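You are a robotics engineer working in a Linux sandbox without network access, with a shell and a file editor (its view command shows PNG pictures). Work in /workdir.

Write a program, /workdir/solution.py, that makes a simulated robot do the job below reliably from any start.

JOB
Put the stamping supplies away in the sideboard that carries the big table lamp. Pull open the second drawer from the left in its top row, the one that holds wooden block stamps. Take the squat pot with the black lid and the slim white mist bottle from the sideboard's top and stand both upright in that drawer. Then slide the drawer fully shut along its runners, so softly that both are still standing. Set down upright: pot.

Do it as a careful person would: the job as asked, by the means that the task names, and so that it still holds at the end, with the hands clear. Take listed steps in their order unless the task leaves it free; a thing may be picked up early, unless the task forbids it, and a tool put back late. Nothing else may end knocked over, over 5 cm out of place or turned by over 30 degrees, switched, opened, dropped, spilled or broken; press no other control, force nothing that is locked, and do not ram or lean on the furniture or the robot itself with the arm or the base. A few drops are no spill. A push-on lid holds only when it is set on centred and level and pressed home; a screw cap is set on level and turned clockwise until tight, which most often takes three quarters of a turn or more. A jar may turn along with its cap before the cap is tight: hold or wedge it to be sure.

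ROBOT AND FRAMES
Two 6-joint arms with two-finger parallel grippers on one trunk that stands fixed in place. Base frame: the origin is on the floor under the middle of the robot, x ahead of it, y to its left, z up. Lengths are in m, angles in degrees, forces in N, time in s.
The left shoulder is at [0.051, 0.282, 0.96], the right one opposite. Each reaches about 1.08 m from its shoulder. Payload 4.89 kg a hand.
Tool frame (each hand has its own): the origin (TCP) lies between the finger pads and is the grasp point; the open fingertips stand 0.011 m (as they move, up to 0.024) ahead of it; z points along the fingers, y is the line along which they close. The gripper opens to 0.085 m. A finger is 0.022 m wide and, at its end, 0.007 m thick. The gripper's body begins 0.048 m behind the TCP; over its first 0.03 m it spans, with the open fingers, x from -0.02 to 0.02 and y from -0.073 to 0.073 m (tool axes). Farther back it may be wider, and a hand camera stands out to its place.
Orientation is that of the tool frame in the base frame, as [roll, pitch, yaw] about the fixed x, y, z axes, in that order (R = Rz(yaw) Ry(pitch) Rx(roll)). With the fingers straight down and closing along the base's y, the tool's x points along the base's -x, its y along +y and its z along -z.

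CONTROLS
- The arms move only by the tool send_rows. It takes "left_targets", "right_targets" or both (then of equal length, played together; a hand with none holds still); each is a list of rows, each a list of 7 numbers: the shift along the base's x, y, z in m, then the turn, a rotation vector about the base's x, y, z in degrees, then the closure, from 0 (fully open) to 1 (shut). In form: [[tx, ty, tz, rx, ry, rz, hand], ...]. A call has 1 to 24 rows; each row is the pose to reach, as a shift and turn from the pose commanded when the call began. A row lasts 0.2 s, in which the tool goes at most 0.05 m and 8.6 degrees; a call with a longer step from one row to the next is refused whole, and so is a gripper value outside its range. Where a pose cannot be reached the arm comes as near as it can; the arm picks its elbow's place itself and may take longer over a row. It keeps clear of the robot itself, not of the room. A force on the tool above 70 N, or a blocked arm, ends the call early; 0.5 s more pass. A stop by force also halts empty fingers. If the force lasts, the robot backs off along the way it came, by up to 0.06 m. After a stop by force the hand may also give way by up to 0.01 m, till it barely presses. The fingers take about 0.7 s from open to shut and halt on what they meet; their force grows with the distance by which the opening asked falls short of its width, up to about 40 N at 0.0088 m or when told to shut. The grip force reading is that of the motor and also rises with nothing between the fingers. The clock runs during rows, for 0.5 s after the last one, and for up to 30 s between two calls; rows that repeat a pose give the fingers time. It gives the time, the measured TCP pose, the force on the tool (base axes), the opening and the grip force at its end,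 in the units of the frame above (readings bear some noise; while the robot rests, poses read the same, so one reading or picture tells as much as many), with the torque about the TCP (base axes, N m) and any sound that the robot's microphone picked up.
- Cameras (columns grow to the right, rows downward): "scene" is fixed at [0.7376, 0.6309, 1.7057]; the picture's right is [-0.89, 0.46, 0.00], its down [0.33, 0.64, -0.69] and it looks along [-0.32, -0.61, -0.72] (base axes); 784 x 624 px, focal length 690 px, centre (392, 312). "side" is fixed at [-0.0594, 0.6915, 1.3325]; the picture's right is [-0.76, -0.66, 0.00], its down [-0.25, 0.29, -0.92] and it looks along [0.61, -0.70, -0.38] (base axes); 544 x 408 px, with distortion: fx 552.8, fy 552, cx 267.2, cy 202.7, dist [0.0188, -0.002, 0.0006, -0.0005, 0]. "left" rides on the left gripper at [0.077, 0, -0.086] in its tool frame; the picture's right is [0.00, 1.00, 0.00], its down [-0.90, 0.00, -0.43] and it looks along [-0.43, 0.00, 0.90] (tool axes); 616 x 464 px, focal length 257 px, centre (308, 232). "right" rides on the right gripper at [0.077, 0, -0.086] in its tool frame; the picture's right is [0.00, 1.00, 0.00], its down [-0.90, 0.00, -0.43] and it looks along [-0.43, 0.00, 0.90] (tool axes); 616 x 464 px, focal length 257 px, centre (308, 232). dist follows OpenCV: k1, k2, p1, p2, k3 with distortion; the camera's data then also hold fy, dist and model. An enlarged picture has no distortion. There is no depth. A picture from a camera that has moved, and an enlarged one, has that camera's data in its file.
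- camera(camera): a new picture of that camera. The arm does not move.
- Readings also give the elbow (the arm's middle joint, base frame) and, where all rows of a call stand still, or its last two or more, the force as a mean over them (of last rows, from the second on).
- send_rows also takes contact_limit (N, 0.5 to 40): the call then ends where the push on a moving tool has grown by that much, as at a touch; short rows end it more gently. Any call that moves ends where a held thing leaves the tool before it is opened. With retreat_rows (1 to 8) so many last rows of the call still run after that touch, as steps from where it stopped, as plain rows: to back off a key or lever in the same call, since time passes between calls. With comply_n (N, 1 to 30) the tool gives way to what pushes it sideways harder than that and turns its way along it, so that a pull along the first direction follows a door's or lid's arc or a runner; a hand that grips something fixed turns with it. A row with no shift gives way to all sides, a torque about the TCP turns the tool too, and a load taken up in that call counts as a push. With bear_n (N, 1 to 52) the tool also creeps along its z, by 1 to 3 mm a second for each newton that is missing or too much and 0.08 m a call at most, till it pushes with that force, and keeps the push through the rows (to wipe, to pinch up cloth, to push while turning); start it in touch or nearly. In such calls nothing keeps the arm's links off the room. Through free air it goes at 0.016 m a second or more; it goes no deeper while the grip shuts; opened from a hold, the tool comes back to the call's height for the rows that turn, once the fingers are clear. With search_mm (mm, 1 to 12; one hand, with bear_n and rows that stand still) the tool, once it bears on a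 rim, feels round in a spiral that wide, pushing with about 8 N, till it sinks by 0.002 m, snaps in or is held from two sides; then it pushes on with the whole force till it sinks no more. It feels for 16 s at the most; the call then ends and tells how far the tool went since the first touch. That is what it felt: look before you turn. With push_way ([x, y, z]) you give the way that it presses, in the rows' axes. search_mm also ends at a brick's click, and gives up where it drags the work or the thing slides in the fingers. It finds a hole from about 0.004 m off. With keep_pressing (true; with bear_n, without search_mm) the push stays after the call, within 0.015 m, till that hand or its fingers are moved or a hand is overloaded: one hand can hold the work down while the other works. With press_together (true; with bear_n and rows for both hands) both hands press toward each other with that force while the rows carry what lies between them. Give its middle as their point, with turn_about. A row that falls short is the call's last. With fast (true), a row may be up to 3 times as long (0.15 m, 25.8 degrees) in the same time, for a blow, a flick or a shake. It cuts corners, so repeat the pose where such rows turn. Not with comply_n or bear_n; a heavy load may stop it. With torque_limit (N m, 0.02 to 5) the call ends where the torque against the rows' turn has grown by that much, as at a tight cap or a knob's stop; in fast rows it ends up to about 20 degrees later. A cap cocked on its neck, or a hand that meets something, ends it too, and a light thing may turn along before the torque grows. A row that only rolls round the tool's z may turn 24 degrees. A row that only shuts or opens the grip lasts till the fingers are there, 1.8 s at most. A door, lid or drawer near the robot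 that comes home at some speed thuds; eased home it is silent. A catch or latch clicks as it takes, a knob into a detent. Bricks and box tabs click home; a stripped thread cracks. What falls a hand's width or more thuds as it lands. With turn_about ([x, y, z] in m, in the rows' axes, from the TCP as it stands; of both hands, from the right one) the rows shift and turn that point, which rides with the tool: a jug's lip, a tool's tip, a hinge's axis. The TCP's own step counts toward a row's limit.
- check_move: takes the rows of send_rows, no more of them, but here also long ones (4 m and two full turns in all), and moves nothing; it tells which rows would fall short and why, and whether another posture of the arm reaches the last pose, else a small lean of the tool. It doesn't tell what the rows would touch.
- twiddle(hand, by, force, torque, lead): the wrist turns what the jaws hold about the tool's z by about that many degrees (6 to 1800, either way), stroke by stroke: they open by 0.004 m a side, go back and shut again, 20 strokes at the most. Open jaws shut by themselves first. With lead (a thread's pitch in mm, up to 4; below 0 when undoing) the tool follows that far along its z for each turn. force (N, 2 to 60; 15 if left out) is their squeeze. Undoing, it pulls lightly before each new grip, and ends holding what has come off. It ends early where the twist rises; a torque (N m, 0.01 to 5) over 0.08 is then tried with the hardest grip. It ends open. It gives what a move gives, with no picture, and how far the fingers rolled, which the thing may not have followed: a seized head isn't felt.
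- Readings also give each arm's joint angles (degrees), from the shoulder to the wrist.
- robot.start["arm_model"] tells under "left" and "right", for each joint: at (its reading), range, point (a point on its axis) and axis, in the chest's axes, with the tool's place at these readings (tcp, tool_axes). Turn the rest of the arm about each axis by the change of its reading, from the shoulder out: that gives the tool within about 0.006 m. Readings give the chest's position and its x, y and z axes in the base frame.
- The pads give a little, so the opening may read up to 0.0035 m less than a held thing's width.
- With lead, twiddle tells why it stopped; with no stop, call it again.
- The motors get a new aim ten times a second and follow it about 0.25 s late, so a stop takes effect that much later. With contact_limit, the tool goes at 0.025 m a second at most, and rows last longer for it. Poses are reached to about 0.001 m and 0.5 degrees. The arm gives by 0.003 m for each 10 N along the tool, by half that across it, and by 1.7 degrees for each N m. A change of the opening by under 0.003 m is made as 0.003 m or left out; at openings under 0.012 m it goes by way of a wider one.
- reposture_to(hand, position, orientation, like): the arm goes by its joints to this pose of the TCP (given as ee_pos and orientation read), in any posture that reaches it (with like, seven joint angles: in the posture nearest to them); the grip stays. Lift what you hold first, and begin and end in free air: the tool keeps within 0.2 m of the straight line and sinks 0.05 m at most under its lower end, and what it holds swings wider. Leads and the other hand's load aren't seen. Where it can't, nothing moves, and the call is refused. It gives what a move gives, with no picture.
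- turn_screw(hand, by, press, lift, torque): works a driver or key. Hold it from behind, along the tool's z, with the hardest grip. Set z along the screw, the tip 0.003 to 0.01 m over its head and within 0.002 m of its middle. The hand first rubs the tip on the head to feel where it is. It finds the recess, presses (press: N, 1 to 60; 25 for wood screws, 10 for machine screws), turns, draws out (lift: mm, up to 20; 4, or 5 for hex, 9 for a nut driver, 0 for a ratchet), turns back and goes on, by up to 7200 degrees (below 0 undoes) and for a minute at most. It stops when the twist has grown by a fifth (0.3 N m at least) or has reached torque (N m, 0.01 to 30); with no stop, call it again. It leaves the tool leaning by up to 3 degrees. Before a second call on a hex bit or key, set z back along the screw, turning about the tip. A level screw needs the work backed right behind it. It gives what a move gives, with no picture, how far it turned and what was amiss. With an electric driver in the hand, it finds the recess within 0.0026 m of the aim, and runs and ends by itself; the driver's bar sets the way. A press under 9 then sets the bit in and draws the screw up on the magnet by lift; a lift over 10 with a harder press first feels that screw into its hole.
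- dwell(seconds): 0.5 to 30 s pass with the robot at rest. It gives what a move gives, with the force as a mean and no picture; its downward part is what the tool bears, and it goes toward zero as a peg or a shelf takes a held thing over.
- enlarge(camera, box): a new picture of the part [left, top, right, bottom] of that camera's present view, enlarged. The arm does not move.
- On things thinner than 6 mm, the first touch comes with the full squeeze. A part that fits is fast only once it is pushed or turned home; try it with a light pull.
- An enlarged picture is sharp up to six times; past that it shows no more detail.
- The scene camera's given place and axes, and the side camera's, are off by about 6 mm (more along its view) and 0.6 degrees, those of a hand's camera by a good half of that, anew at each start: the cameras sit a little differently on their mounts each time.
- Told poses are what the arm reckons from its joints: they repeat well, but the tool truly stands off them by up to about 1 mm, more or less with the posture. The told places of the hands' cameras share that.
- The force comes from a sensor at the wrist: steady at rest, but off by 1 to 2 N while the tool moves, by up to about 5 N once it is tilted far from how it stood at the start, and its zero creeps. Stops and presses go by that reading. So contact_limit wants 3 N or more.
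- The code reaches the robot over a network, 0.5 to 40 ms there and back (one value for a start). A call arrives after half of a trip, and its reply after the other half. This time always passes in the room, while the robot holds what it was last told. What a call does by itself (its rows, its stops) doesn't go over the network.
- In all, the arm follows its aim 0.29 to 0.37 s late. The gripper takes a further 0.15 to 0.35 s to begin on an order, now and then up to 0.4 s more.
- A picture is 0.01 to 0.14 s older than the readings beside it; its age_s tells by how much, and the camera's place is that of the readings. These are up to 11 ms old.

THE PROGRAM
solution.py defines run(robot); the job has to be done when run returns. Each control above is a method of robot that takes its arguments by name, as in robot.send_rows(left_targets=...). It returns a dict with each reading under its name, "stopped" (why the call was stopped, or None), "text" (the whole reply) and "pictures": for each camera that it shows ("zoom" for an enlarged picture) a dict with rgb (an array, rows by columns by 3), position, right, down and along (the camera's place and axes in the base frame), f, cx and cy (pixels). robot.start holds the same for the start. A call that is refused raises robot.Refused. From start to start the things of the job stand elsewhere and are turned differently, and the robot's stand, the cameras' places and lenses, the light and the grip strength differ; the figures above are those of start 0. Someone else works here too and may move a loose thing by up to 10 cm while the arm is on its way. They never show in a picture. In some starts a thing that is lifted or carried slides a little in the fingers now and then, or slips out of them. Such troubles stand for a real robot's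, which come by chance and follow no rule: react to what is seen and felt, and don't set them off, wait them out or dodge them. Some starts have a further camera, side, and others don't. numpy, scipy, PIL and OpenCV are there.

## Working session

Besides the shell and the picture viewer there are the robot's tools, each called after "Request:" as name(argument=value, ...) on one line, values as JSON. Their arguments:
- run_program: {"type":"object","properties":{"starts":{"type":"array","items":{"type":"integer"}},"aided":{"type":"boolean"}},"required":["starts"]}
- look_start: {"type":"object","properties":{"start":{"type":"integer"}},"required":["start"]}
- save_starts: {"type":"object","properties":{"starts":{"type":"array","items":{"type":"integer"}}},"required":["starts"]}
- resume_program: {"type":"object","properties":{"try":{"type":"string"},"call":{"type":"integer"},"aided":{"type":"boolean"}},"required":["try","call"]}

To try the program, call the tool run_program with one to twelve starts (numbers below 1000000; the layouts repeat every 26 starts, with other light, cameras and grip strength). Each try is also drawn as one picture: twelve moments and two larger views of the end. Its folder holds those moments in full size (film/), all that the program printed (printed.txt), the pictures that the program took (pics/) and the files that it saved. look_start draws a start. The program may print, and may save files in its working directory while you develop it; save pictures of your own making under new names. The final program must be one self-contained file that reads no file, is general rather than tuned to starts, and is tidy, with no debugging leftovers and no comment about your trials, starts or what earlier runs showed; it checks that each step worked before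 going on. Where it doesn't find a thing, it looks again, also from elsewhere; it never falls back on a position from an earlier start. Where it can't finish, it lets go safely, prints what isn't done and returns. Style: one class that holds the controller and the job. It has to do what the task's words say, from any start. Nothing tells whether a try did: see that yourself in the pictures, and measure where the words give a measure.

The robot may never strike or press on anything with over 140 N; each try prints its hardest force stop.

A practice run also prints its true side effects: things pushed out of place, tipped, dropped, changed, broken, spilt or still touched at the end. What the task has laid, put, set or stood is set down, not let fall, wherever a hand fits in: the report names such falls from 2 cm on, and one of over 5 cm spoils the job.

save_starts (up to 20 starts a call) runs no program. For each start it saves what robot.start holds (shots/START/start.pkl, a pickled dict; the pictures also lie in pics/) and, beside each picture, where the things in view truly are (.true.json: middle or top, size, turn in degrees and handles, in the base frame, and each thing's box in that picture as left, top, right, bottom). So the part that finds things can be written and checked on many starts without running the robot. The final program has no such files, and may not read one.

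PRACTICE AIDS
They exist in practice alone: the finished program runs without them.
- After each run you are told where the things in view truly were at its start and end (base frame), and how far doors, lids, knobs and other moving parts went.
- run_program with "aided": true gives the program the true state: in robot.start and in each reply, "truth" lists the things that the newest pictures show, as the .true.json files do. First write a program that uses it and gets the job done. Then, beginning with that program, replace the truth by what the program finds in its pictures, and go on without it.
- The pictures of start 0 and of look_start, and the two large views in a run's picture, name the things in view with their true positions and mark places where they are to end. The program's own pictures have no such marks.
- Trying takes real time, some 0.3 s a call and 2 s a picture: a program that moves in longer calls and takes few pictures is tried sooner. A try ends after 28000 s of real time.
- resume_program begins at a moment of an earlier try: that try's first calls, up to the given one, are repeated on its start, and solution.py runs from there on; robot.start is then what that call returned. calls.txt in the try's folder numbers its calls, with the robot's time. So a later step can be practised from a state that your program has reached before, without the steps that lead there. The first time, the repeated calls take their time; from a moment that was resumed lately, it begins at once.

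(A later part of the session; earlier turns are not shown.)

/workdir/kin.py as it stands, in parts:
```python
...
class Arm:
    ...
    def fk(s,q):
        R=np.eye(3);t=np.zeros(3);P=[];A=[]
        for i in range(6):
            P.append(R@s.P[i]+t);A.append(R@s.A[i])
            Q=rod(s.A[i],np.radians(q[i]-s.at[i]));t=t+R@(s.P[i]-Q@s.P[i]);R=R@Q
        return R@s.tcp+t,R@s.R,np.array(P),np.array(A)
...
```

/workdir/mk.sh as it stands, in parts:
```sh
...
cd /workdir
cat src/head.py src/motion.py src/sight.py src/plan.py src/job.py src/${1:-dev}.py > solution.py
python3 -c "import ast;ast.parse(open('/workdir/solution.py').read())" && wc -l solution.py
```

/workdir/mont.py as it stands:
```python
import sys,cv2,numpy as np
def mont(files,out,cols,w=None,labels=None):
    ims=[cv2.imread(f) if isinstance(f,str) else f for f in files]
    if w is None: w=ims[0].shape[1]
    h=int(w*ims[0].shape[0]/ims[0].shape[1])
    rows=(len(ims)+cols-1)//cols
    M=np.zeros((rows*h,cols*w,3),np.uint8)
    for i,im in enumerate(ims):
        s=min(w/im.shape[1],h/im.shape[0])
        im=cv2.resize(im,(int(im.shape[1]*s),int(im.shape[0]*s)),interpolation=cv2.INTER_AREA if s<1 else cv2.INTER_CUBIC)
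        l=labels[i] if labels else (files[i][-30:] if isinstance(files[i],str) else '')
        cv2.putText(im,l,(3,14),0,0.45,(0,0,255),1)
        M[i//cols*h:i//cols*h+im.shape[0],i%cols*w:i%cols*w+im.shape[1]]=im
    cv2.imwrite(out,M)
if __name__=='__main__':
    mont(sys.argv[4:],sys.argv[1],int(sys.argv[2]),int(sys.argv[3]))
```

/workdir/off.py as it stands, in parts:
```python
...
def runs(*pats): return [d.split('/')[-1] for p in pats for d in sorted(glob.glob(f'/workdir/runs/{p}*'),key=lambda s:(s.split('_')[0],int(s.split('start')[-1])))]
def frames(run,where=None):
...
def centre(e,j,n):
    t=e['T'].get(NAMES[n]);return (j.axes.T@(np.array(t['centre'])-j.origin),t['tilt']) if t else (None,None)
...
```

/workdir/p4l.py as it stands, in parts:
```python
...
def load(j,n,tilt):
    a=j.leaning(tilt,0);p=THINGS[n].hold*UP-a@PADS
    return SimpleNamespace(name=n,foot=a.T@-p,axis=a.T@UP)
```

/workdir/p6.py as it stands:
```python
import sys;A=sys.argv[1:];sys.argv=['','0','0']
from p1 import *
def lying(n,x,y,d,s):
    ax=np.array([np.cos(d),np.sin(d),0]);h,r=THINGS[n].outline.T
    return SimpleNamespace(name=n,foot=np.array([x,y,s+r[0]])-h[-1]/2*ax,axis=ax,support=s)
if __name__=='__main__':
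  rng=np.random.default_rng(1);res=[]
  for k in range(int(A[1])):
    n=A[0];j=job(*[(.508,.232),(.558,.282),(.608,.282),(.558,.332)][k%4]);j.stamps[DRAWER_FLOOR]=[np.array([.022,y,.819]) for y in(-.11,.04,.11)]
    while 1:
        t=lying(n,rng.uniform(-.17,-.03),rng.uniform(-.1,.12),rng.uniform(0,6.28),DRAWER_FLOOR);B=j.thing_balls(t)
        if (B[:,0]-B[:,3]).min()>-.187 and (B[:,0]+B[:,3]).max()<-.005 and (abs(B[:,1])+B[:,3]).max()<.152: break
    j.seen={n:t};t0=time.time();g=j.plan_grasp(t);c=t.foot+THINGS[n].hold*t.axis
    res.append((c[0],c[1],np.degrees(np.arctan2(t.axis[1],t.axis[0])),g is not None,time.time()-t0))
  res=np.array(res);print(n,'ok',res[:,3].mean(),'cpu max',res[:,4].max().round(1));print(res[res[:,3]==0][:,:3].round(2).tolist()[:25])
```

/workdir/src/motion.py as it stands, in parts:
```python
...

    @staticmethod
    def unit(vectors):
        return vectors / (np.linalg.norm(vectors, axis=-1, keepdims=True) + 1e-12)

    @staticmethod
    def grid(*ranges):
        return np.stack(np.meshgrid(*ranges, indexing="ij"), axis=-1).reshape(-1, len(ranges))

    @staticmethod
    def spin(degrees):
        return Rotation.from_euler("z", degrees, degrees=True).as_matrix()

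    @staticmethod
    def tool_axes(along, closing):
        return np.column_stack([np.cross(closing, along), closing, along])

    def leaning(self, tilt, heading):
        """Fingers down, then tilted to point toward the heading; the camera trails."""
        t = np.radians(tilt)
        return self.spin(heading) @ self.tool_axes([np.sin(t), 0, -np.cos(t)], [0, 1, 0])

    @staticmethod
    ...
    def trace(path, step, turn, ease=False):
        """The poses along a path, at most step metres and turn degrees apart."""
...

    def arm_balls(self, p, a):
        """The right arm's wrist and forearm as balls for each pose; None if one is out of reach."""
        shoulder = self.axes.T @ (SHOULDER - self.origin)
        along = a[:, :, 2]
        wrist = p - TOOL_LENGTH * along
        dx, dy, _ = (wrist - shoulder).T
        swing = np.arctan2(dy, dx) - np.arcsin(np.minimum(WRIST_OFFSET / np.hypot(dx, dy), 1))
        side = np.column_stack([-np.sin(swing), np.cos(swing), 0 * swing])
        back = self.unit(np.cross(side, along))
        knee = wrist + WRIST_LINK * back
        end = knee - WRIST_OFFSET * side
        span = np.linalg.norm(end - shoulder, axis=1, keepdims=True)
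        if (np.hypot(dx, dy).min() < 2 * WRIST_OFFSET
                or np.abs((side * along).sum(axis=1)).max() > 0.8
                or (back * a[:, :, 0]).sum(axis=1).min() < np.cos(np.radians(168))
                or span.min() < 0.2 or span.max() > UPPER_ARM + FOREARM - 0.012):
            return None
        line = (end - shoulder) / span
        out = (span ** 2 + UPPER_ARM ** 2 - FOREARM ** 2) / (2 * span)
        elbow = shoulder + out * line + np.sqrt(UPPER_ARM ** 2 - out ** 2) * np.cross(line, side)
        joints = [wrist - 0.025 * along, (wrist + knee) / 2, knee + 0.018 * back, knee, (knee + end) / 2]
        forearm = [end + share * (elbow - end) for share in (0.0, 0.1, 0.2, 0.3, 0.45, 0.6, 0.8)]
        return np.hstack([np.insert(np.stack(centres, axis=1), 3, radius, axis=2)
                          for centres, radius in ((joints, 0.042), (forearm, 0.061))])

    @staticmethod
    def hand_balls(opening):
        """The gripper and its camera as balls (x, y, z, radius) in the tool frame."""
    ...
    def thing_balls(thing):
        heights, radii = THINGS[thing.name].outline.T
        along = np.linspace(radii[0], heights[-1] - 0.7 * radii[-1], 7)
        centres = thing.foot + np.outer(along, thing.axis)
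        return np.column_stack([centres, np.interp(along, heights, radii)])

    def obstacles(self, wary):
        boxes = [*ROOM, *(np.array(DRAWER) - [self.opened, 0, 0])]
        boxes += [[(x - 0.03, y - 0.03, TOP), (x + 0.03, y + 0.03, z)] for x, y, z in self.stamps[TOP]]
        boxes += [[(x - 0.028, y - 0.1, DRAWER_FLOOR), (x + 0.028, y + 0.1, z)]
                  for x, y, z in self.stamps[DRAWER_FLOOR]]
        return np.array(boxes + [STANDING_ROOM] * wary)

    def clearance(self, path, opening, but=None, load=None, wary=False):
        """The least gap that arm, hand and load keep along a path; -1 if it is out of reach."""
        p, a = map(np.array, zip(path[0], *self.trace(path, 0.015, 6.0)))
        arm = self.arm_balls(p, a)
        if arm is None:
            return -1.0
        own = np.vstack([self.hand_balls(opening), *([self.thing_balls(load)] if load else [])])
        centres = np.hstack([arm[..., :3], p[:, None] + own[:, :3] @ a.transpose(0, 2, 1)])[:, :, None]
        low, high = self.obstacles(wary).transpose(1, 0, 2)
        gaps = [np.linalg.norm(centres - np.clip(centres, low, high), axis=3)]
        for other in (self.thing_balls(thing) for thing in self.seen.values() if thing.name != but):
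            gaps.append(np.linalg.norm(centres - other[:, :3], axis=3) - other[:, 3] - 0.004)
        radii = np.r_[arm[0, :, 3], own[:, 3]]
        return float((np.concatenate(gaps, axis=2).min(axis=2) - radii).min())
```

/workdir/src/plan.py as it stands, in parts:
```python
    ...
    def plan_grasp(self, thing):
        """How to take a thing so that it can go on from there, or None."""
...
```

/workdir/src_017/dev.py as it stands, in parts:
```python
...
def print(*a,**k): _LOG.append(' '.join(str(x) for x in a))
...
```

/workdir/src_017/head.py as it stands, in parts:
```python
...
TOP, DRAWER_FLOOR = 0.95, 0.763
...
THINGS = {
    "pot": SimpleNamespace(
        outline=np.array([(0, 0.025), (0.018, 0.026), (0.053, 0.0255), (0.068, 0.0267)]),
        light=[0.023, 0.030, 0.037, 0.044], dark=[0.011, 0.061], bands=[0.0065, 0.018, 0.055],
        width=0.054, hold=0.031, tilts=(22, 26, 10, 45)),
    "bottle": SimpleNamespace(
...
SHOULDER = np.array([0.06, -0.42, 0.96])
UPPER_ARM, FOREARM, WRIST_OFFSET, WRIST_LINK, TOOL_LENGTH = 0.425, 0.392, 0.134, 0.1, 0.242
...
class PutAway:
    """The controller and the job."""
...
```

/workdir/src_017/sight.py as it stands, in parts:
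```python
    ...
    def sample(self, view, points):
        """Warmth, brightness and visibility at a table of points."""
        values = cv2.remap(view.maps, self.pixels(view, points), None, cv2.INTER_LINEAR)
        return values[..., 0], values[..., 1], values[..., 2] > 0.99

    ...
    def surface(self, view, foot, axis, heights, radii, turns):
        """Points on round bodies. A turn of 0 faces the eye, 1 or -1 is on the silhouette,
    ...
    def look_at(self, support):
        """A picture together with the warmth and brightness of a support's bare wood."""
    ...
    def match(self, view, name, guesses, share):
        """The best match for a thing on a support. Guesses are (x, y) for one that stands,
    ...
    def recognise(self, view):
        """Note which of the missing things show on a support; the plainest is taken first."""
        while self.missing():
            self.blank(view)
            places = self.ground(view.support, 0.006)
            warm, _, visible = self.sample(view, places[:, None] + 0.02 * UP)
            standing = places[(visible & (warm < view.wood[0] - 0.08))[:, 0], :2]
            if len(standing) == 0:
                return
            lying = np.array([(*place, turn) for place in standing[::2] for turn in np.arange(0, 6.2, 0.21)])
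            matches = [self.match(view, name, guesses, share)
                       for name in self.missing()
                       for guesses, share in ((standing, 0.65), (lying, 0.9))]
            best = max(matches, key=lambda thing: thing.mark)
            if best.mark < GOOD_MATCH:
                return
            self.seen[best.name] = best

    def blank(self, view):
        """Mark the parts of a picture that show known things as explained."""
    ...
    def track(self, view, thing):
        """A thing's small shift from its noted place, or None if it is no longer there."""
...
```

Request:
resume_program(try="017_start26", call=164)

```text
start 26: the program ran to its end; ended at 232 s after 3 calls; force stops 0; side effects: none; picture: runs/022_start26/film.png
truly, at the start (base frame, m): lamp sideboard second upper drawer middle [0.76, 0.282, 0.813], slid to 0.0 (shut 0.0, open 0.26); primer pot middle [0.667, -0.353, 0.984], turned -145.0 degrees; ink mist bottle middle [0.728, -0.453, 1.017], turned -138.0 degrees; table lamp middle [0.84, 0.255, 1.162], turned -90.0 degrees
truly, at the end (base frame, m): lamp sideboard second upper drawer middle [0.519, 0.282, 0.813], slid to 0.2404 (shut 0.0, open 0.26); primer pot middle [0.502, 0.382, 0.797], turned -54.0 degrees; lamp sideboard second upper drawer top [0.56, 0.282, 0.763], turned -90.0 degrees; ink mist bottle middle [0.65, 0.004, 1.018], turned -34.0 degrees; table lamp switch middle [0.839, 0.129, 1.01], turned to -12.0 degrees (shut -12.0, open 12.0); lamp sideboard third upper drawer middle [0.76, -0.081, 0.813], slid to 0.0 (shut 0.0, open 0.26); flower block stamp middle [0.63, 0.175, 0.805], turned -90.0 degrees; fern block stamp middle [0.63, 0.24, 0.805], turned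 -90.0 degrees; table lamp middle [0.84, 0.255, 1.162], turned -90.0 degrees; flower block stamp middle [0.628, 0.244, 0.777], turned -90.0 degrees; star block stamp middle [0.63, 0.32, 0.805], turned -90.0 degrees; flower block stamp middle [0.63, 0.319, 0.777], turned -90.0 degrees; lamp sideboard third lower drawer middle [0.76, -0.081, 0.635], slid to 0.0 (shut 0.0, open 0.26); flower block stamp middle [0.93, -0.325, 0.964], turned -90.0 degrees
truly, parts that move: lamp sideboard second upper drawer slides from 0 (shut) to 260 (open) mm: 0 at the start, 0 to 240.4 on the way, 240.4 at the end; lamp sideboard second lower drawer slides from 0 (shut) to 260 (open) mm: 0 at the start, 0 to 0 on the way, 0 at the end; lamp sideboard third upper drawer slides from 0 (shut) to 260 (open) mm: 0 at the start, 0 to 0 on the way, 0 at the end; table lamp switch turns from -12 (shut) to 12 (open) degrees: -12 at the start, -12 to -12 on the way, -12 at the end; lamp sideboard third lower drawer slides from 0 (shut) to 260 (open) mm: 0 at the start, 0 to 0 on the way, 0 at the end
every row is in reach | every row is in reach | every row is in reach
[ 0.7121 -0.5657 -0.4158]
```

```bash
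cd /workdir && cat > sg.py <<'E'
from off import *
import kin
A=kin.Arm('right')
def selfgap(q,w):
    q=np.array(q,float)[[0,1,3,4,5,6]];p,Rm,P,_=A.fk(q)
    H=PutAway.hand_balls(w);C=p+H[:,:3]@Rm.T
    F=P[2]+np.linspace(0,1,30)[:,None]*(P[3]-P[2])
    D=np.linalg.norm(C[:,None]-F,axis=2)-H[:,3:]-.061
    i=np.unravel_index(D.argmin(),D.shape);return D.min(),H[i[0]],i[1]/29,P[3]
for q,w in [([42,34,0,56,93,114,102],.04),([42,32,0,80,132,153,73],.04),([42,38,0,84,140,154,74],.06),([42,52,0,74,164,160,62],.053),([41,51,0,76,174,155,50],.058)]: print(q,selfgap(q,w))
for pat in ['009','010','011','012','013','014','015','016','018','019','020']:
    out=[]
    for f in glob.glob(f'runs/{pat}_*/log.txt'):
        for l in open(f):
            m=re.match(r'# \d+ t [\d.]+ r .* w ([\d.]+) q \[([^\]]*)\]',l)
            if m: q=[int(x) for x in m.group(2).split(',')];out.append((round(selfgap(q,float(m.group(1)))[0],3),q))
    print(pat,sorted(out)[:2])
E
python3 sg.py; grep -E "^# 16[2-6]" runs/017_start26/log.txt | cut -c1-100; grep -n "16[4-6] " runs/017_start26/calls.txt; ls runs/017_start26/film
```

```text
[42, 34, 0, 56, 93, 114, 102] (np.float64(0.05160759164460377), array([ 0.   ,  0.   , -0.2  ,  0.041]), np.float64(1.0), array([0.5232, 0.0065, 1.3123]))
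[42, 32, 0, 80, 132, 153, 73] (np.float64(0.006219922135401443), array([ 0.   , -0.04 , -0.088,  0.02 ]), np.float64(1.0), array([ 0.4927, -0.0209,  1.1736]))
[42, 38, 0, 84, 140, 154, 74] (np.float64(0.0049301894029671195), array([ 0.   , -0.04 , -0.088,  0.02 ]), np.float64(1.0), array([ 0.4967, -0.0173,  1.0872]))
[42, 52, 0, 74, 164, 160, 62] (np.float64(-0.0035275510092789147), array([ 0.   , -0.04 , -0.088,  0.02 ]), np.float64(1.0), array([0.5398, 0.0215, 0.9913]))
[41, 51, 0, 76, 174, 155, 50] (np.float64(0.003336924587229853), array([ 0.   , -0.04 , -0.088,  0.02 ]), np.float64(1.0), array([0.5409, 0.0073, 0.9916]))
009 [(np.float64(0.055), [60, 38, 0, 111, 205, 101, 128]), (np.float64(0.055), [60, 38, 0, 111, 205, 101, 129])]
010 [(np.float64(0.054), [66, 37, 0, 113, 205, 106, 132]), (np.float64(0.054), [68, 44, 0, 107, 204, 108, 133])]
011 [(np.float64(0.046), [46, 40, 0, 60, 120, 121, 56]), (np.float64(0.046), [46, 40, 0, 61, 120, 121, 56])]
012 [(np.float64(0.053), [61, 41, 0, 113, 210, 102, 129]), (np.float64(0.053), [61, 41, 0, 113, 210, 102, 129])]
013 [(np.float64(0.004), [39, 38, 0, 92, 220, 144, 0]), (np.float64(0.004), [39, 38, 0, 92, 220, 144, 0])]
014 [(np.float64(0.055), [61, 38, 0, 111, 205, 102, 129]), (np.float64(0.056), [59, 45, 0, 103, 204, 100, 128])]
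015 [(np.float64(0.037), [-7, 29, 0, 73, 124, 131, 59]), (np.float64(0.037), [-6, 26, 0, 70, 117, 131, 61])]
016 [(np.float64(0.053), [61, 41, 0, 114, 210, 101, 129]), (np.float64(0.053), [61, 41, 0, 114, 210, 102, 129])]
018 [(np.float64(0.055), [61, 38, 0, 111, 205, 101, 129]), (np.float64(0.055), [61, 38, 0, 111, 205, 101, 129])]
019 [(np.float64(0.025), [39, 28, 0, 95, 189, 142, 20]), (np.float64(0.025), [39, 39, 0, 99, 204, 142, 20])]
020 [(np.float64(0.03), [-9, 36, 0, 60, 76, 116, -50]), (np.float64(0.03), [-9, 36, 0, 60, 76, 116, -50])]
# 162 t 230.4 r 24 [ 0.0383 -0.2794  1.0205] F [0.8, -1.4, -2.0] w 0.0396 q [42, 37, 0, 85, 141, 153
# 164 t 232.0 r 1 [ 0.0423 -0.279   1.0149] F [48.8, 9.4, 1.7] w 0.0596 q [42, 38, 0, 84, 140, 154, 
# 165 t 235.4 r 4 [ 0.088  -0.2508  0.9812] F [33.7, -55.6, 14.4] w 0.0532 q [42, 52, 0, 74, 164, 16
# 166 t 237.2 r 9 [ 0.0959 -0.2447  0.9856] F [10.7, -6.1, -1.2] w 0.0584 q [41, 51, 0, 76, 174, 155
164:164 232.0 s send_rows
165:165 235.4 s send_rows
166:166 237.2 s send_rows
00_0s.png
01_27s.png
02_47s.png
03_70s.png
04_94s.png
05_113s.png
06_147s.png
07_173s.png
08_224s.png
09_277s.png
10_328s.png
11_398s.png
```

```bash
cd /workdir && python3 - <<'E'
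def sub(f,a,b):
    s=open(f).read();assert s.count(a)==1,(f,a,s.count(a));open(f,'w').write(s.replace(a,b))
m='src/motion.py'
s=open(m).read()
i=s.index('    def arm_balls');k=s.index('    @staticmethod\n    def hand_balls')
s=s[:i]+'''    def arm_balls(self, p, a):
        """For each pose the balls (x, y, z, radius) of the right arm's wrist and forearm,
        and how far the arm stays inside its limits."""
        shoulder = self.axes.T @ (SHOULDER - self.origin)
        along = a[:, :, 2]
        wrist = p - TOOL_LENGTH * along
        dx, dy, _ = (wrist - shoulder).T
        swing = np.arctan2(dy, dx) - np.arcsin(np.minimum(WRIST_OFFSET / np.hypot(dx, dy), 1))
        side = np.column_stack([-np.sin(swing), np.cos(swing), 0 * swing])
        back = self.unit(np.cross(side, along))
        knee = wrist + WRIST_LINK * back
        end = knee - WRIST_OFFSET * side
        span = np.linalg.norm(end - shoulder, axis=1, keepdims=True)
        line = (end - shoulder) / span
        out = np.clip((span ** 2 + UPPER_ARM ** 2 - FOREARM ** 2) / (2 * span), 0, UPPER_ARM)
        elbow = shoulder + out * line + np.sqrt(UPPER_ARM ** 2 - out ** 2) * np.cross(line, side)
        joints = [wrist - 0.025 * along, (wrist + knee) / 2, knee + 0.018 * back, knee,
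                  (knee + end) / 2]
        forearm = [end + share * (elbow - end) for share in (0.0, 0.1, 0.2, 0.3, 0.45, 0.6, 0.8)]
        bend = np.abs((side * along).sum(axis=1)).max()
        roll = np.degrees(np.arccos(np.clip((back * a[:, :, 0]).sum(axis=1).min(), -1, 1)))
        slack = min(UPPER_ARM + FOREARM - 0.01 - span.max(), span.min() - 0.2,
                    np.hypot(dx, dy).min() - 2 * WRIST_OFFSET, 0.85 - bend, 0.01 * (168 - roll))
        return (np.insert(np.stack(joints, axis=1), 3, 0.042, axis=2),
                np.insert(np.stack(forearm, axis=1), 3, 0.061, axis=2), slack)

'''+s[k:]
i=s.index('    def clearance')
s=s[:i]+'''    @staticmethod
    def gap(balls, others):
        apart = np.linalg.norm(balls[..., None, :3] - others[..., None, :, :3], axis=-1)
        return (apart - balls[..., None, 3] - others[..., None, :, 3]).min()

    def clearance(self, path, opening, but=None, load=None, wary=False):
        """The least gap that arm, hand and load keep along a path: to the room, to the things,
        to each other and to the arm's limits."""
        p, a = map(np.array, zip(path[0], *self.trace(path, 0.015, 6.0)))
        wrist, forearm, slack = self.arm_balls(p, a)
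        if slack < -0.03:
            return slack
        own = np.vstack([self.hand_balls(opening), *([self.thing_balls(load)] if load else [])])
        hand = np.insert(p[:, None] + own[:, :3] @ a.transpose(0, 2, 1), 3, own[:, 3], axis=2)
        balls = np.hstack([hand, wrist, forearm])
        centres, (low, high) = balls[:, :, None, :3], self.obstacles(wary).transpose(1, 0, 2)
        room = np.linalg.norm(centres - np.clip(centres, low, high), axis=3) - balls[:, :, 3:]
        things = [self.gap(balls, self.thing_balls(thing)) - 0.004
                  for thing in self.seen.values() if thing.name != but]
        return float(min(room.min(), *things, self.gap(hand, forearm) - 0.015, slack))
'''
open(m,'w').write(s)
E
python3 - <<'E'
import pickle
st=pickle.load(open('/workdir/shots/0/start.pkl','rb'));print(st['arm_model']['right']['range'])
E
(python3 p6.py bottle 60 | cut -c1-100 & python3 p1.py 5 60 > /tmp/p1b.txt; wait); grep NO /tmp/p1b.txt; diff <(sed -E 's/ [0-9.]+s$//; s/l?gap [-0-9.]+//g' /tmp/p1.txt) <(sed -E 's/ [0-9.]+s$//; s/l?gap [-0-9.]+//g' /tmp/p1b.txt) | cut -c1-220 | head -40
```

```text
[[-170.0, 170.0], [-95.0, 112.0], [0.0, 0.0], [2.0, 164.0], [-66.0, 273.0], [-170.0, 170.0], [-175.0, 175.0]]
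bottle ok 0.6333333333333333 cpu max 4.8
[[-0.14, -0.04, -90.01], [-0.1, -0.07, -135.66], [-0.15, 0.08, -114.14], [-0.14, 0.04, -70.33], [-0.
[0.61 0.28] [[0.37, -0.41], [0.33, -0.67]] pot NOLAND 0.2s
6c6
< [0.61 0.32] [[0.06, -0.51], [0.05, -0.61]] pot h-0 t22 o0.09  lift 0.02 n3 -> [-0.095  0.1  ] 90  | bottle h15 t32 o0.09  lift 0.02 n3 -> [-0.105  0.025] 105 
---
> [0.61 0.32] [[0.06, -0.51], [0.05, -0.61]] pot h-0 t22 o0.09  lift 0.02 n3 -> [-0.095  0.085] 90  | bottle h15 t32 o0.09  lift 0.02 n3 -> [-0.115  0.025] 105 
10c10
< [0.61 0.24] [[0.36, -0.59], [0.13, -0.49]] bottle h15 t32 o0.09  lift 0.02 n3 -> [-0.105  0.1  ] 105  | pot h15 t22 o0.09  lift 0.02 n3 -> [-0.105  0.025] 105 
---
> [0.61 0.24] [[0.36, -0.59], [0.13, -0.49]] bottle h15 t32 o0.09  lift 0.02 n3 -> [-0.105  0.1  ] 105  | pot h15 t26 o0.09  lift 0.02 n3 -> [-0.105  0.025] 105 
14c14
< [0.61 0.28] [[0.37, -0.71], [0.18, -0.87]] pot h15 t22 o0.09  lift 0.02 n3 -> [-0.105  0.1  ] 105  | bottle h30 t32 o0.05  lift 0.02 n3 -> [-0.105  0.025] 105 
---
> [0.61 0.28] [[0.37, -0.71], [0.18, -0.87]] pot h15 t26 o0.09  lift 0.02 n3 -> [-0.105  0.1  ] 105  | bottle h30 t32 o0.05  lift 0.02 n3 -> [-0.105  0.025] 105 
24c24
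< [0.61 0.33] [[0.13, -0.43], [0.22, -0.5]] pot h15 t22 o0.09  lift 0.02 n3 -> [-0.105  0.1  ] 90  | bottle h15 t32 o0.09  lift 0.02 n3 -> [-0.105  0.025] 105 
---
> [0.61 0.33] [[0.13, -0.43], [0.22, -0.5]] pot h15 t22 o0.09  lift 0.02 n3 -> [-0.105  0.085] 90  | bottle h15 t32 o0.09  lift 0.02 n3 -> [-0.08   0.025] 105 
27,28c27,28
< [0.61 0.3 ] [[0.13, -0.59], [0.27, -0.77]] pot h15 t22 o0.09  lift 0.02 n3 -> [-0.105  0.1  ] 105  | bottle h15 t32 o0.09  lift 0.02 n3 -> [-0.105  0.025] 105 
< [0.56 0.33] [[0.3, -0.38], [0.15, -0.64]] pot h15 t22 o0.09  lift 0.02 n4 -> [-0.105  0.1  ] 98  | bottle h15 t32 o0.09  lift 0.02 n3 -> [-0.105  0.025] 105 
---
> [0.61 0.3 ] [[0.13, -0.59], [0.27, -0.77]] pot h15 t22 o0.09  lift 0.02 n3 -> [-0.095  0.1  ] 90  | bottle h15 t32 o0.09  lift 0.02 n3 -> [-0.105  0.025] 105 
> [0.56 0.33] [[0.3, -0.38], [0.15, -0.64]] pot h15 t22 o0.09  lift 0.02 n4 -> [-0.095  0.1  ] 90  | bottle h15 t32 o0.09  lift 0.02 n3 -> [-0.105  0.025] 105 
33c33
< [0.61 0.33] [[0.17, -0.78], [0.05, -0.84]] pot h-0 t22 o0.09  lift 0.02 n3 -> [-0.105  0.1  ] 90  | bottle h15 t32 o0.09  lift 0.02 n3 -> [-0.105  0.025] 105 
---
> [0.61 0.33] [[0.17, -0.78], [0.05, -0.84]] pot h-0 t22 o0.09  lift 0.02 n3 -> [-0.105  0.085] 90  | bottle h15 t32 o0.09  lift 0.02 n3 -> [-0.08   0.025] 105 
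38c38
< [0.61 0.32] [[0.19, -0.68], [0.17, -0.84]] pot h15 t22 o0.09  lift 0.02 n3 -> [-0.095  0.1  ] 90  | bottle h15 t32 o0.09  lift 0.02 n3 -> [-0.105  0.025] 105 
---
> [0.61 0.32] [[0.19, -0.68], [0.17, -0.84]] pot h15 t22 o0.09  lift 0.02 n3 -> [-0.095  0.085] 90  | bottle h15 t32 o0.09  lift 0.02 n3 -> [-0.115  0.025] 105 
44c44
< [0.61 0.3 ] [[0.28, -0.47], [0.16, -0.64]] pot h15 t22 o0.09  lift 0.02 n3 -> [-0.105  0.1  ] 105  | bottle h15 t32 o0.09  lift 0.02 n3 -> [-0.105  0.025] 105 
---
> [0.61 0.3 ] [[0.28, -0.47], [0.16, -0.64]] pot h15 t22 o0.09  lift 0.02 n3 -> [-0.095  0.1  ] 90  | bottle h15 t32 o0.09  lift 0.02 n3 -> [-0.105  0.025] 105 
47c47
< [0.61 0.33] [[0.1, -0.47], [0.21, -0.63]] pot h15 t22 o0.09  lift 0.02 n3 -> [-0.095  0.085] 90  | bottle h15 t32 o0.09  lift 0.02 n3 -> [-0.115  0.025] 105 
---
> [0.61 0.33] [[0.1, -0.47], [0.21, -0.63]] pot h15 t22 o0.09  lift 0.02 n3 -> [-0.105  0.085] 90  | bottle h15 t32 o0.09  lift 0.02 n3 -> [-0.08   0.025] 98 
50c50
< [0.61 0.3 ] [[0.11, -0.54], [0.11, -0.68]] pot h15 t22 o0.09  lift 0.02 n3 -> [-0.105  0.1  ] 105  | bottle h15 t32 o0.09  lift 0.02 n3 -> [-0.105  0.025] 105 
```

```bash
cd /workdir && cat > en.py <<'E'
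# margin of the end test on logged frames (true pose of the pot, perturbed)
from off import *
import sys
def ends(j,v,foot,axis):
    S=THINGS['pot'];h,r=S.outline.T
    near=float(((v.eye-foot)@axis)>h[-1]/2)
    hs,ts=j.grid([near*h[-1],S.light[1],S.light[2],S.dark[0]],np.linspace(-.5,.5,7)).T
    rad=np.interp(hs,h,r);rad[:7]*=.85
    _,light,free=j.sample(v,j.surface(v,foot[None],axis[None],hs,rad,ts))
    L=np.median(light.reshape(4,7),axis=1)
    return near,L,free.all()
res=[]
for run in runs(*sys.argv[1:]):
    for e,h,j in frames(run):
        if h!='right' or 'pick' in e['where'] or not set(e['where'])&{'stow_things'} or 'deliver' in e['where']: continue
        c,tilt=centre(e,j,'pot')
        if c is None or not any(t['name']=='primer pot' for t in e['truth']): continue
        sup=TOP if c[2]>.9 else DRAWER_FLOOR
        v=j.look_at(sup)
        g=j.grid([c[0]],[c[1]]) if not 45<tilt<135 else j.grid([c[0]],[c[1]],np.arange(0,6.2,.21))
        t=j.match(v,'pot',g,.65 if g.shape[1]==2 else .9)
        if t.mark<.55: continue
        near,L,free=ends(j,v,t.foot,t.axis)
        res.append((round(tilt/90),near,L[0]-max(L[1],L[2]),L[0]-L[3],t.mark,free,run,e['n']))
for k in(0,1,2):
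    r=sorted([x for x in res if x[0]==k],key=lambda x:x[2])
    print(k,len(r))
    for x in (r if len(r)<14 else r[:2]+r[-6:]): print('  ',np.round(x[1:5],2),x[5:])
E
python3 en.py 010 011 012 020 021
```

```text
0 116
   [ 1.   -2.03 -0.55  0.92] (np.True_, '011_start8', 58)
   [ 1.   -1.96 -0.49  0.9 ] (np.True_, '011_start8', 84)
   [ 1.   -0.42 -0.07  0.64] (np.True_, '010_start10', 107)
   [ 1.   -0.42  0.56  0.85] (np.True_, '010_start4', 120)
   [ 1.   -0.41  0.28  0.77] (np.True_, '010_start3', 106)
   [ 1.   -0.41  0.25  0.6 ] (np.True_, '011_start11', 101)
   [ 1.   -0.37 -0.19  0.63] (np.True_, '010_start23', 144)
   [ 1.   -0.33  0.7   0.6 ] (np.True_, '010_start14', 101)
1 8
   [1.   0.04 1.33 0.92] (np.True_, '020_start27', 137)
   [1.   0.1  1.31 0.91] (np.True_, '021_start43', 81)
   [1.   0.14 1.24 0.92] (np.True_, '020_start29', 117)
   [1.   0.14 1.14 0.91] (np.True_, '020_start29', 114)
   [1.   0.15 1.18 0.92] (np.True_, '020_start29', 115)
   [1.   0.15 1.24 0.91] (np.True_, '020_start29', 124)
   [1.   0.16 1.12 0.92] (np.True_, '020_start29', 116)
   [1.   0.17 1.45 0.88] (np.True_, '020_start29', 121)
2 4
   [1.   0.09 1.45 0.85] (np.True_, '020_start27', 174)
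   [1.   0.13 1.45 0.86] (np.True_, '020_start29', 160)
   [1.   0.51 1.71 0.93] (np.True_, '020_start29', 214)
   [1.   0.57 1.6  0.86] (np.True_, '020_start27', 228)
```

```bash
cd /workdir && python3 - <<'E'
def sub(f,a,b):
    s=open(f).read();assert s.count(a)==1,(f,a,s.count(a));open(f,'w').write(s.replace(a,b))
m='src/motion.py'
sub(m,"FOREARM - 0.01 - span.max()","FOREARM - 0.012 - span.max()")
sub(m,"        return float(min(room.min(), *things, self.gap(hand, forearm) - 0.015, slack))\n","        least = min(room.min(), *things, self.gap(hand, forearm) - 0.015)\n        return float(least if slack >= 0 else min(least, slack))\n")
sub(m,'''to the room, to the things,
        to each other and to the arm's limits."""''','''to the room, to the things
        and to each other. It is also negative where the arm passes its limits."""''')
sub('en.py',"L[0]-L[3],t.mark","L[0]-v.wood[1],t.mark")
sub('en.py',"    print(k,len(r))\n","    print(k,len(r),'vs wood',np.sort([x[3] for x in r])[[0,1,-3,-2,-1]].round(2))\n")
E
(python3 en.py 009 010 011 012 016 017 018 020 021 & python3 p1.py 5 60 > /tmp/p1b.txt; wait); diff <(sed -E 's/ [0-9.]+s$//; s/l?gap [-0-9.]+//g' /tmp/p1.txt) <(sed -E 's/ [0-9.]+s$//; s/l?gap [-0-9.]+//g' /tmp/p1b.txt) | cut -c1-220 | head
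```

```text
0 182 vs wood [-1.66 -1.54 -0.41 -0.37 -0.23]
   [ 1.   -2.03 -1.66  0.92] (np.True_, '011_start8', 58)
   [ 1.   -1.96 -1.54  0.9 ] (np.True_, '011_start8', 84)
   [ 1.   -0.41 -0.55  0.6 ] (np.True_, '011_start11', 101)
   [ 1.   -0.4  -0.48  0.9 ] (np.True_, '017_start26', 257)
   [ 1.   -0.39 -0.52  0.9 ] (np.True_, '017_start26', 217)
   [ 1.   -0.39 -0.51  0.89] (np.True_, '017_start26', 246)
   [ 1.   -0.37 -0.56  0.63] (np.True_, '010_start23', 144)
   [ 1.   -0.33 -0.23  0.6 ] (np.True_, '010_start14', 101)
1 8 vs wood [0.36 0.36 0.4  0.44 0.6 ]
   [1.   0.04 0.44 0.92] (np.True_, '020_start27', 137)
   [1.   0.1  0.6  0.91] (np.True_, '021_start43', 81)
   [1.   0.14 0.36 0.92] (np.True_, '020_start29', 117)
   [1.   0.14 0.36 0.91] (np.True_, '020_start29', 114)
   [1.   0.15 0.37 0.92] (np.True_, '020_start29', 115)
   [1.   0.15 0.38 0.91] (np.True_, '020_start29', 124)
   [1.   0.16 0.36 0.92] (np.True_, '020_start29', 116)
   [1.   0.17 0.4  0.88] (np.True_, '020_start29', 121)
2 4 vs wood [0.35 0.37 0.37 0.72 0.78]
   [1.   0.09 0.35 0.85] (np.True_, '020_start27', 174)
   [1.   0.13 0.37 0.86] (np.True_, '020_start29', 160)
   [1.   0.51 0.72 0.93] (np.True_, '020_start29', 214)
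   [1.   0.57 0.78 0.86] (np.True_, '020_start27', 228)
```

```bash
cd /workdir && python3 - <<'E'
def sub(f,a,b):
    s=open(f).read();assert s.count(a)==1,(f,a,s.count(a));open(f,'w').write(s.replace(a,b))
m='src/sight.py'
sub(m,'''            self.seen[best.name] = best

''','''            if best.name == "pot":
                self.find_lid(view, best)
            self.seen[best.name] = best

    def find_lid(self, view, pot):
        """Turn a matched pot end for end unless its lid shows black and its foot white."""
        height, radius = THINGS[pot.name].outline[-1]
        lid_nearer = (view.eye - pot.foot) @ pot.axis > height / 2
        heights, turns = self.grid([lid_nearer * height, height / 2], np.linspace(-0.5, 0.5, 7)).T
        radii = np.repeat([0.85 * radius, radius], 7)
        points = self.surface(view, pot.foot[None], pot.axis[None], heights, radii, turns)
        _, light, visible = self.sample(view, points)
        end, label = np.median(light.reshape(2, -1), axis=1)
        if visible.all() and (end > (label + view.wood[1]) / 2) == lid_nearer:
            pot.foot, pot.axis = pot.foot + height * pot.axis, -pot.axis
            pot.values[2:] += np.pi

''')
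E
cat > en2.py <<'E'
from off import *
import sys
bad=0;n=0
for run in runs(*sys.argv[1:]):
    prev=None
    for e,h,j in frames(run):
        if h!='right' or not set(e['where'])&{'stow_things'} or 'deliver' in e['where']: continue
        c,tilt=centre(e,j,'pot')
        if c is None or not any(t['name']=='primer pot' for t in e['truth']): continue
        sup=TOP if c[2]>.9 else DRAWER_FLOOR
        v=j.look_at(sup)
        if 'pick' in e['where']:
            if prev is not None and 45<tilt<135: print('   track',e['n'],j.track(v,prev),round(j.match(v,'pot',prev.values[None],.4).mark,2))
            continue
        g=j.grid([c[0]],[c[1]]) if not 45<tilt<135 else j.grid([c[0]],[c[1]],np.arange(0,6.2,.21))
        t=j.match(v,'pot',g,.65 if g.shape[1]==2 else .9)
        if t.mark<.55: continue
        a=t.axis.copy();j.find_lid(v,t);fl=a@t.axis<0;n+=1;prev=t
        if fl or tilt>5:
            print(run,e['n'],'tilt',round(tilt),'flipped',fl,t.axis.round(2))
            if tilt>135: t0=time.time();j.seen={'pot':t};print('    grasp',j.plan_grasp(t),round(time.time()-t0,1))
print(n)
E
python3 en2.py 009 010 011 012 013 014 015 016 017 018 020 021
```

```text
020_start27 137 tilt 90 flipped True [ 0.7   0.71 -0.  ]
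   track 142 [-0.0015 -0.0026  0.    ] 0.91
   track 145 [-0.0015 -0.0022  0.    ] 0.92
   track 148 [-0.0016 -0.0026  0.    ] 0.92
   track 151 [-0.0014 -0.0023  0.    ] 0.91
   track 154 [-0.0016 -0.0024  0.    ] 0.91
020_start27 174 tilt 180 flipped True [-0. -0. -1.]
    grasp None 47.5
020_start27 228 tilt 180 flipped True [-0. -0. -1.]
    grasp None 7.4
020_start29 114 tilt 90 flipped True [ 0.98  0.2  -0.  ]
020_start29 115 tilt 90 flipped True [ 0.98  0.21 -0.  ]
020_start29 116 tilt 90 flipped True [ 0.98  0.21 -0.  ]
020_start29 117 tilt 90 flipped True [ 0.98  0.19 -0.  ]
020_start29 121 tilt 90 flipped True [ 0.98  0.2  -0.  ]
020_start29 124 tilt 90 flipped True [ 0.98  0.2  -0.  ]
   track 128 [-0.004   0.0014  0.    ] 0.9
   track 131 [-0.0042  0.001   0.    ] 0.9
   track 134 [-0.0043  0.0007  0.    ] 0.9
   track 137 [-0.0044  0.0002  0.    ] 0.9
   track 140 [-0.004 -0.     0.   ] 0.89
020_start29 160 tilt 180 flipped True [-0. -0. -1.]
    grasp None 60.6
020_start29 214 tilt 180 flipped True [-0. -0. -1.]
    grasp None 11.5
021_start43 81 tilt 90 flipped True [ 0.95  0.3  -0.  ]
212
```

```bash
cd /workdir && ./mk.sh tail && awk 'length>100{print FILENAME":"FNR": "$0}' src/head.py src/motion.py src/sight.py src/plan.py src/job.py; python3 -m pyflakes solution.py 2>&1 | head; python3 - <<'E'
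import re
s=open('/workdir/solution.py').read()
for n in re.findall(r'def (\w+)',s)+re.findall(r'\b([A-Z][A-Z_]{2,})\b',s):
    if len(re.findall(r'\b'+n+r'\b',s))<2: print('unused',n)
E
```

```text
1009 solution.py
src/motion.py:200:         boxes += [[(x - 0.03, y - 0.03, TOP), (x + 0.03, y + 0.03, z)] for x, y, z in self.stamps[TOP]]
src/sight.py:97:         points = [self.surface(view, foot, axis, along, np.interp(along, heights, radii) + grow, sides)]
src/sight.py:157:         mark, values = self.fit(lambda v, margin: self.thing_score(view, name, *poses(v), margin, share),
src/sight.py:175:             lying = np.array([(*place, turn) for place in standing[::2] for turn in np.arange(0, 6.2, 0.21)])
src/sight.py:204:                 points = self.silhouette(view, thing.name, thing.foot[None], thing.axis[None], 0.002)[0]
src/sight.py:206:                     cv2.fillConvexPoly(mask, cv2.convexHull(self.pixels(view, points).astype(np.int32)), 1)
src/sight.py:210:         """Note where block stamps show: a dark motif on plain wood, in stacks of two in the drawer."""
src/sight.py:237:             return (np.tanh((behind - finger) / 0.6) * (np.minimum(finger, behind) > 0)).mean(axis=1)
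src/sight.py:246:         """The places of the top row's handles, from the left end on; empty if that end isn't seen."""
src/sight.py:251:             mark, place = self.fit(partial(self.handle_score, view), guesses, [0.003, 0.003, 0], 0.005)
src/sight.py:257:         if len(row) < 2 or np.abs(np.linalg.norm(np.diff(row, axis=0), axis=1) - DRAWER_PITCH).max() > 0.03:
src/sight.py:267:         guesses = HANDLE + self.grid(np.arange(-0.27, 0.04, 0.004), np.arange(-0.04, 0.041, 0.008), [0])
src/sight.py:268:         mark, place = self.fit(partial(self.handle_score, self.look()), guesses, [0.003, 0.003, 0], 0.004)
src/sight.py:279:                                            np.r_[outline(along) + grow, outline(bands)], np.r_[sides, turns]))
src/sight.py:298:         """Look how far the held thing has slid down; one that hangs by its neck may have tipped too."""
src/sight.py:305:         marks = self.edge_score(view, held.name, p + foot @ a.T, axis @ a.T) * np.where(tips, 0.85, 1)
src/plan.py:25:             rolls = Rotation.from_rotvec(np.outer([0, 12, -12, 24, -24, 36, -36], thing.axis), degrees=True)
src/plan.py:33:                 load = SimpleNamespace(name=thing.name, foot=a.T @ (thing.foot - p), axis=a.T @ thing.axis)
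src/plan.py:37:                         yield gap, SimpleNamespace(thing=thing, path=path, opening=opening, load=load)
src/plan.py:43:         """The length of a route; the last column is the heading, and a degree counts as a millimetre."""
src/plan.py:48:         """Stops (x, y, z, heading) that take a thing, as low as can be, to the edge over the drawer."""
src/plan.py:87:                     if support == TOP and p[2] < TOP:  # the arm reaches that high only further right
src/plan.py:96:             spots = np.vstack([here, self.grid([0.06, 0.1, 0.15, 0.2], np.arange(-0.85, -0.3, 0.06))])
src/job.py:22:             place = self.see_handle() if self.travel(self.handle_pose(back), HANDLE_OPENING) else None
src/job.py:49:             if self.travel(self.handle_pose(back), CALIBRATION_OPENING) and self.calibrate(self.look()):
src/job.py:72:         """Push the gripped drawer in slowly and creep the last stretch, till it is felt to be home."""
src/job.py:159:         """Take the held thing over the top in short legs. False once it has shifted in the fingers."""
src/job.py:227:         return self.placed & {thing.name for thing in self.things_on(DRAWER_FLOOR) if self.stands(thing)}
src/job.py:230:         """The easiest grasp on a thing not yet stowed; what has fallen into the drawer comes first."""
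src/job.py:233:         return min(filter(None, map(self.plan_grasp, inside or waiting)), key=self.effort, default=None)
python3.13: No module named pyflakes
unused __init__
unused TCP
unused INTER_LINEAR
```

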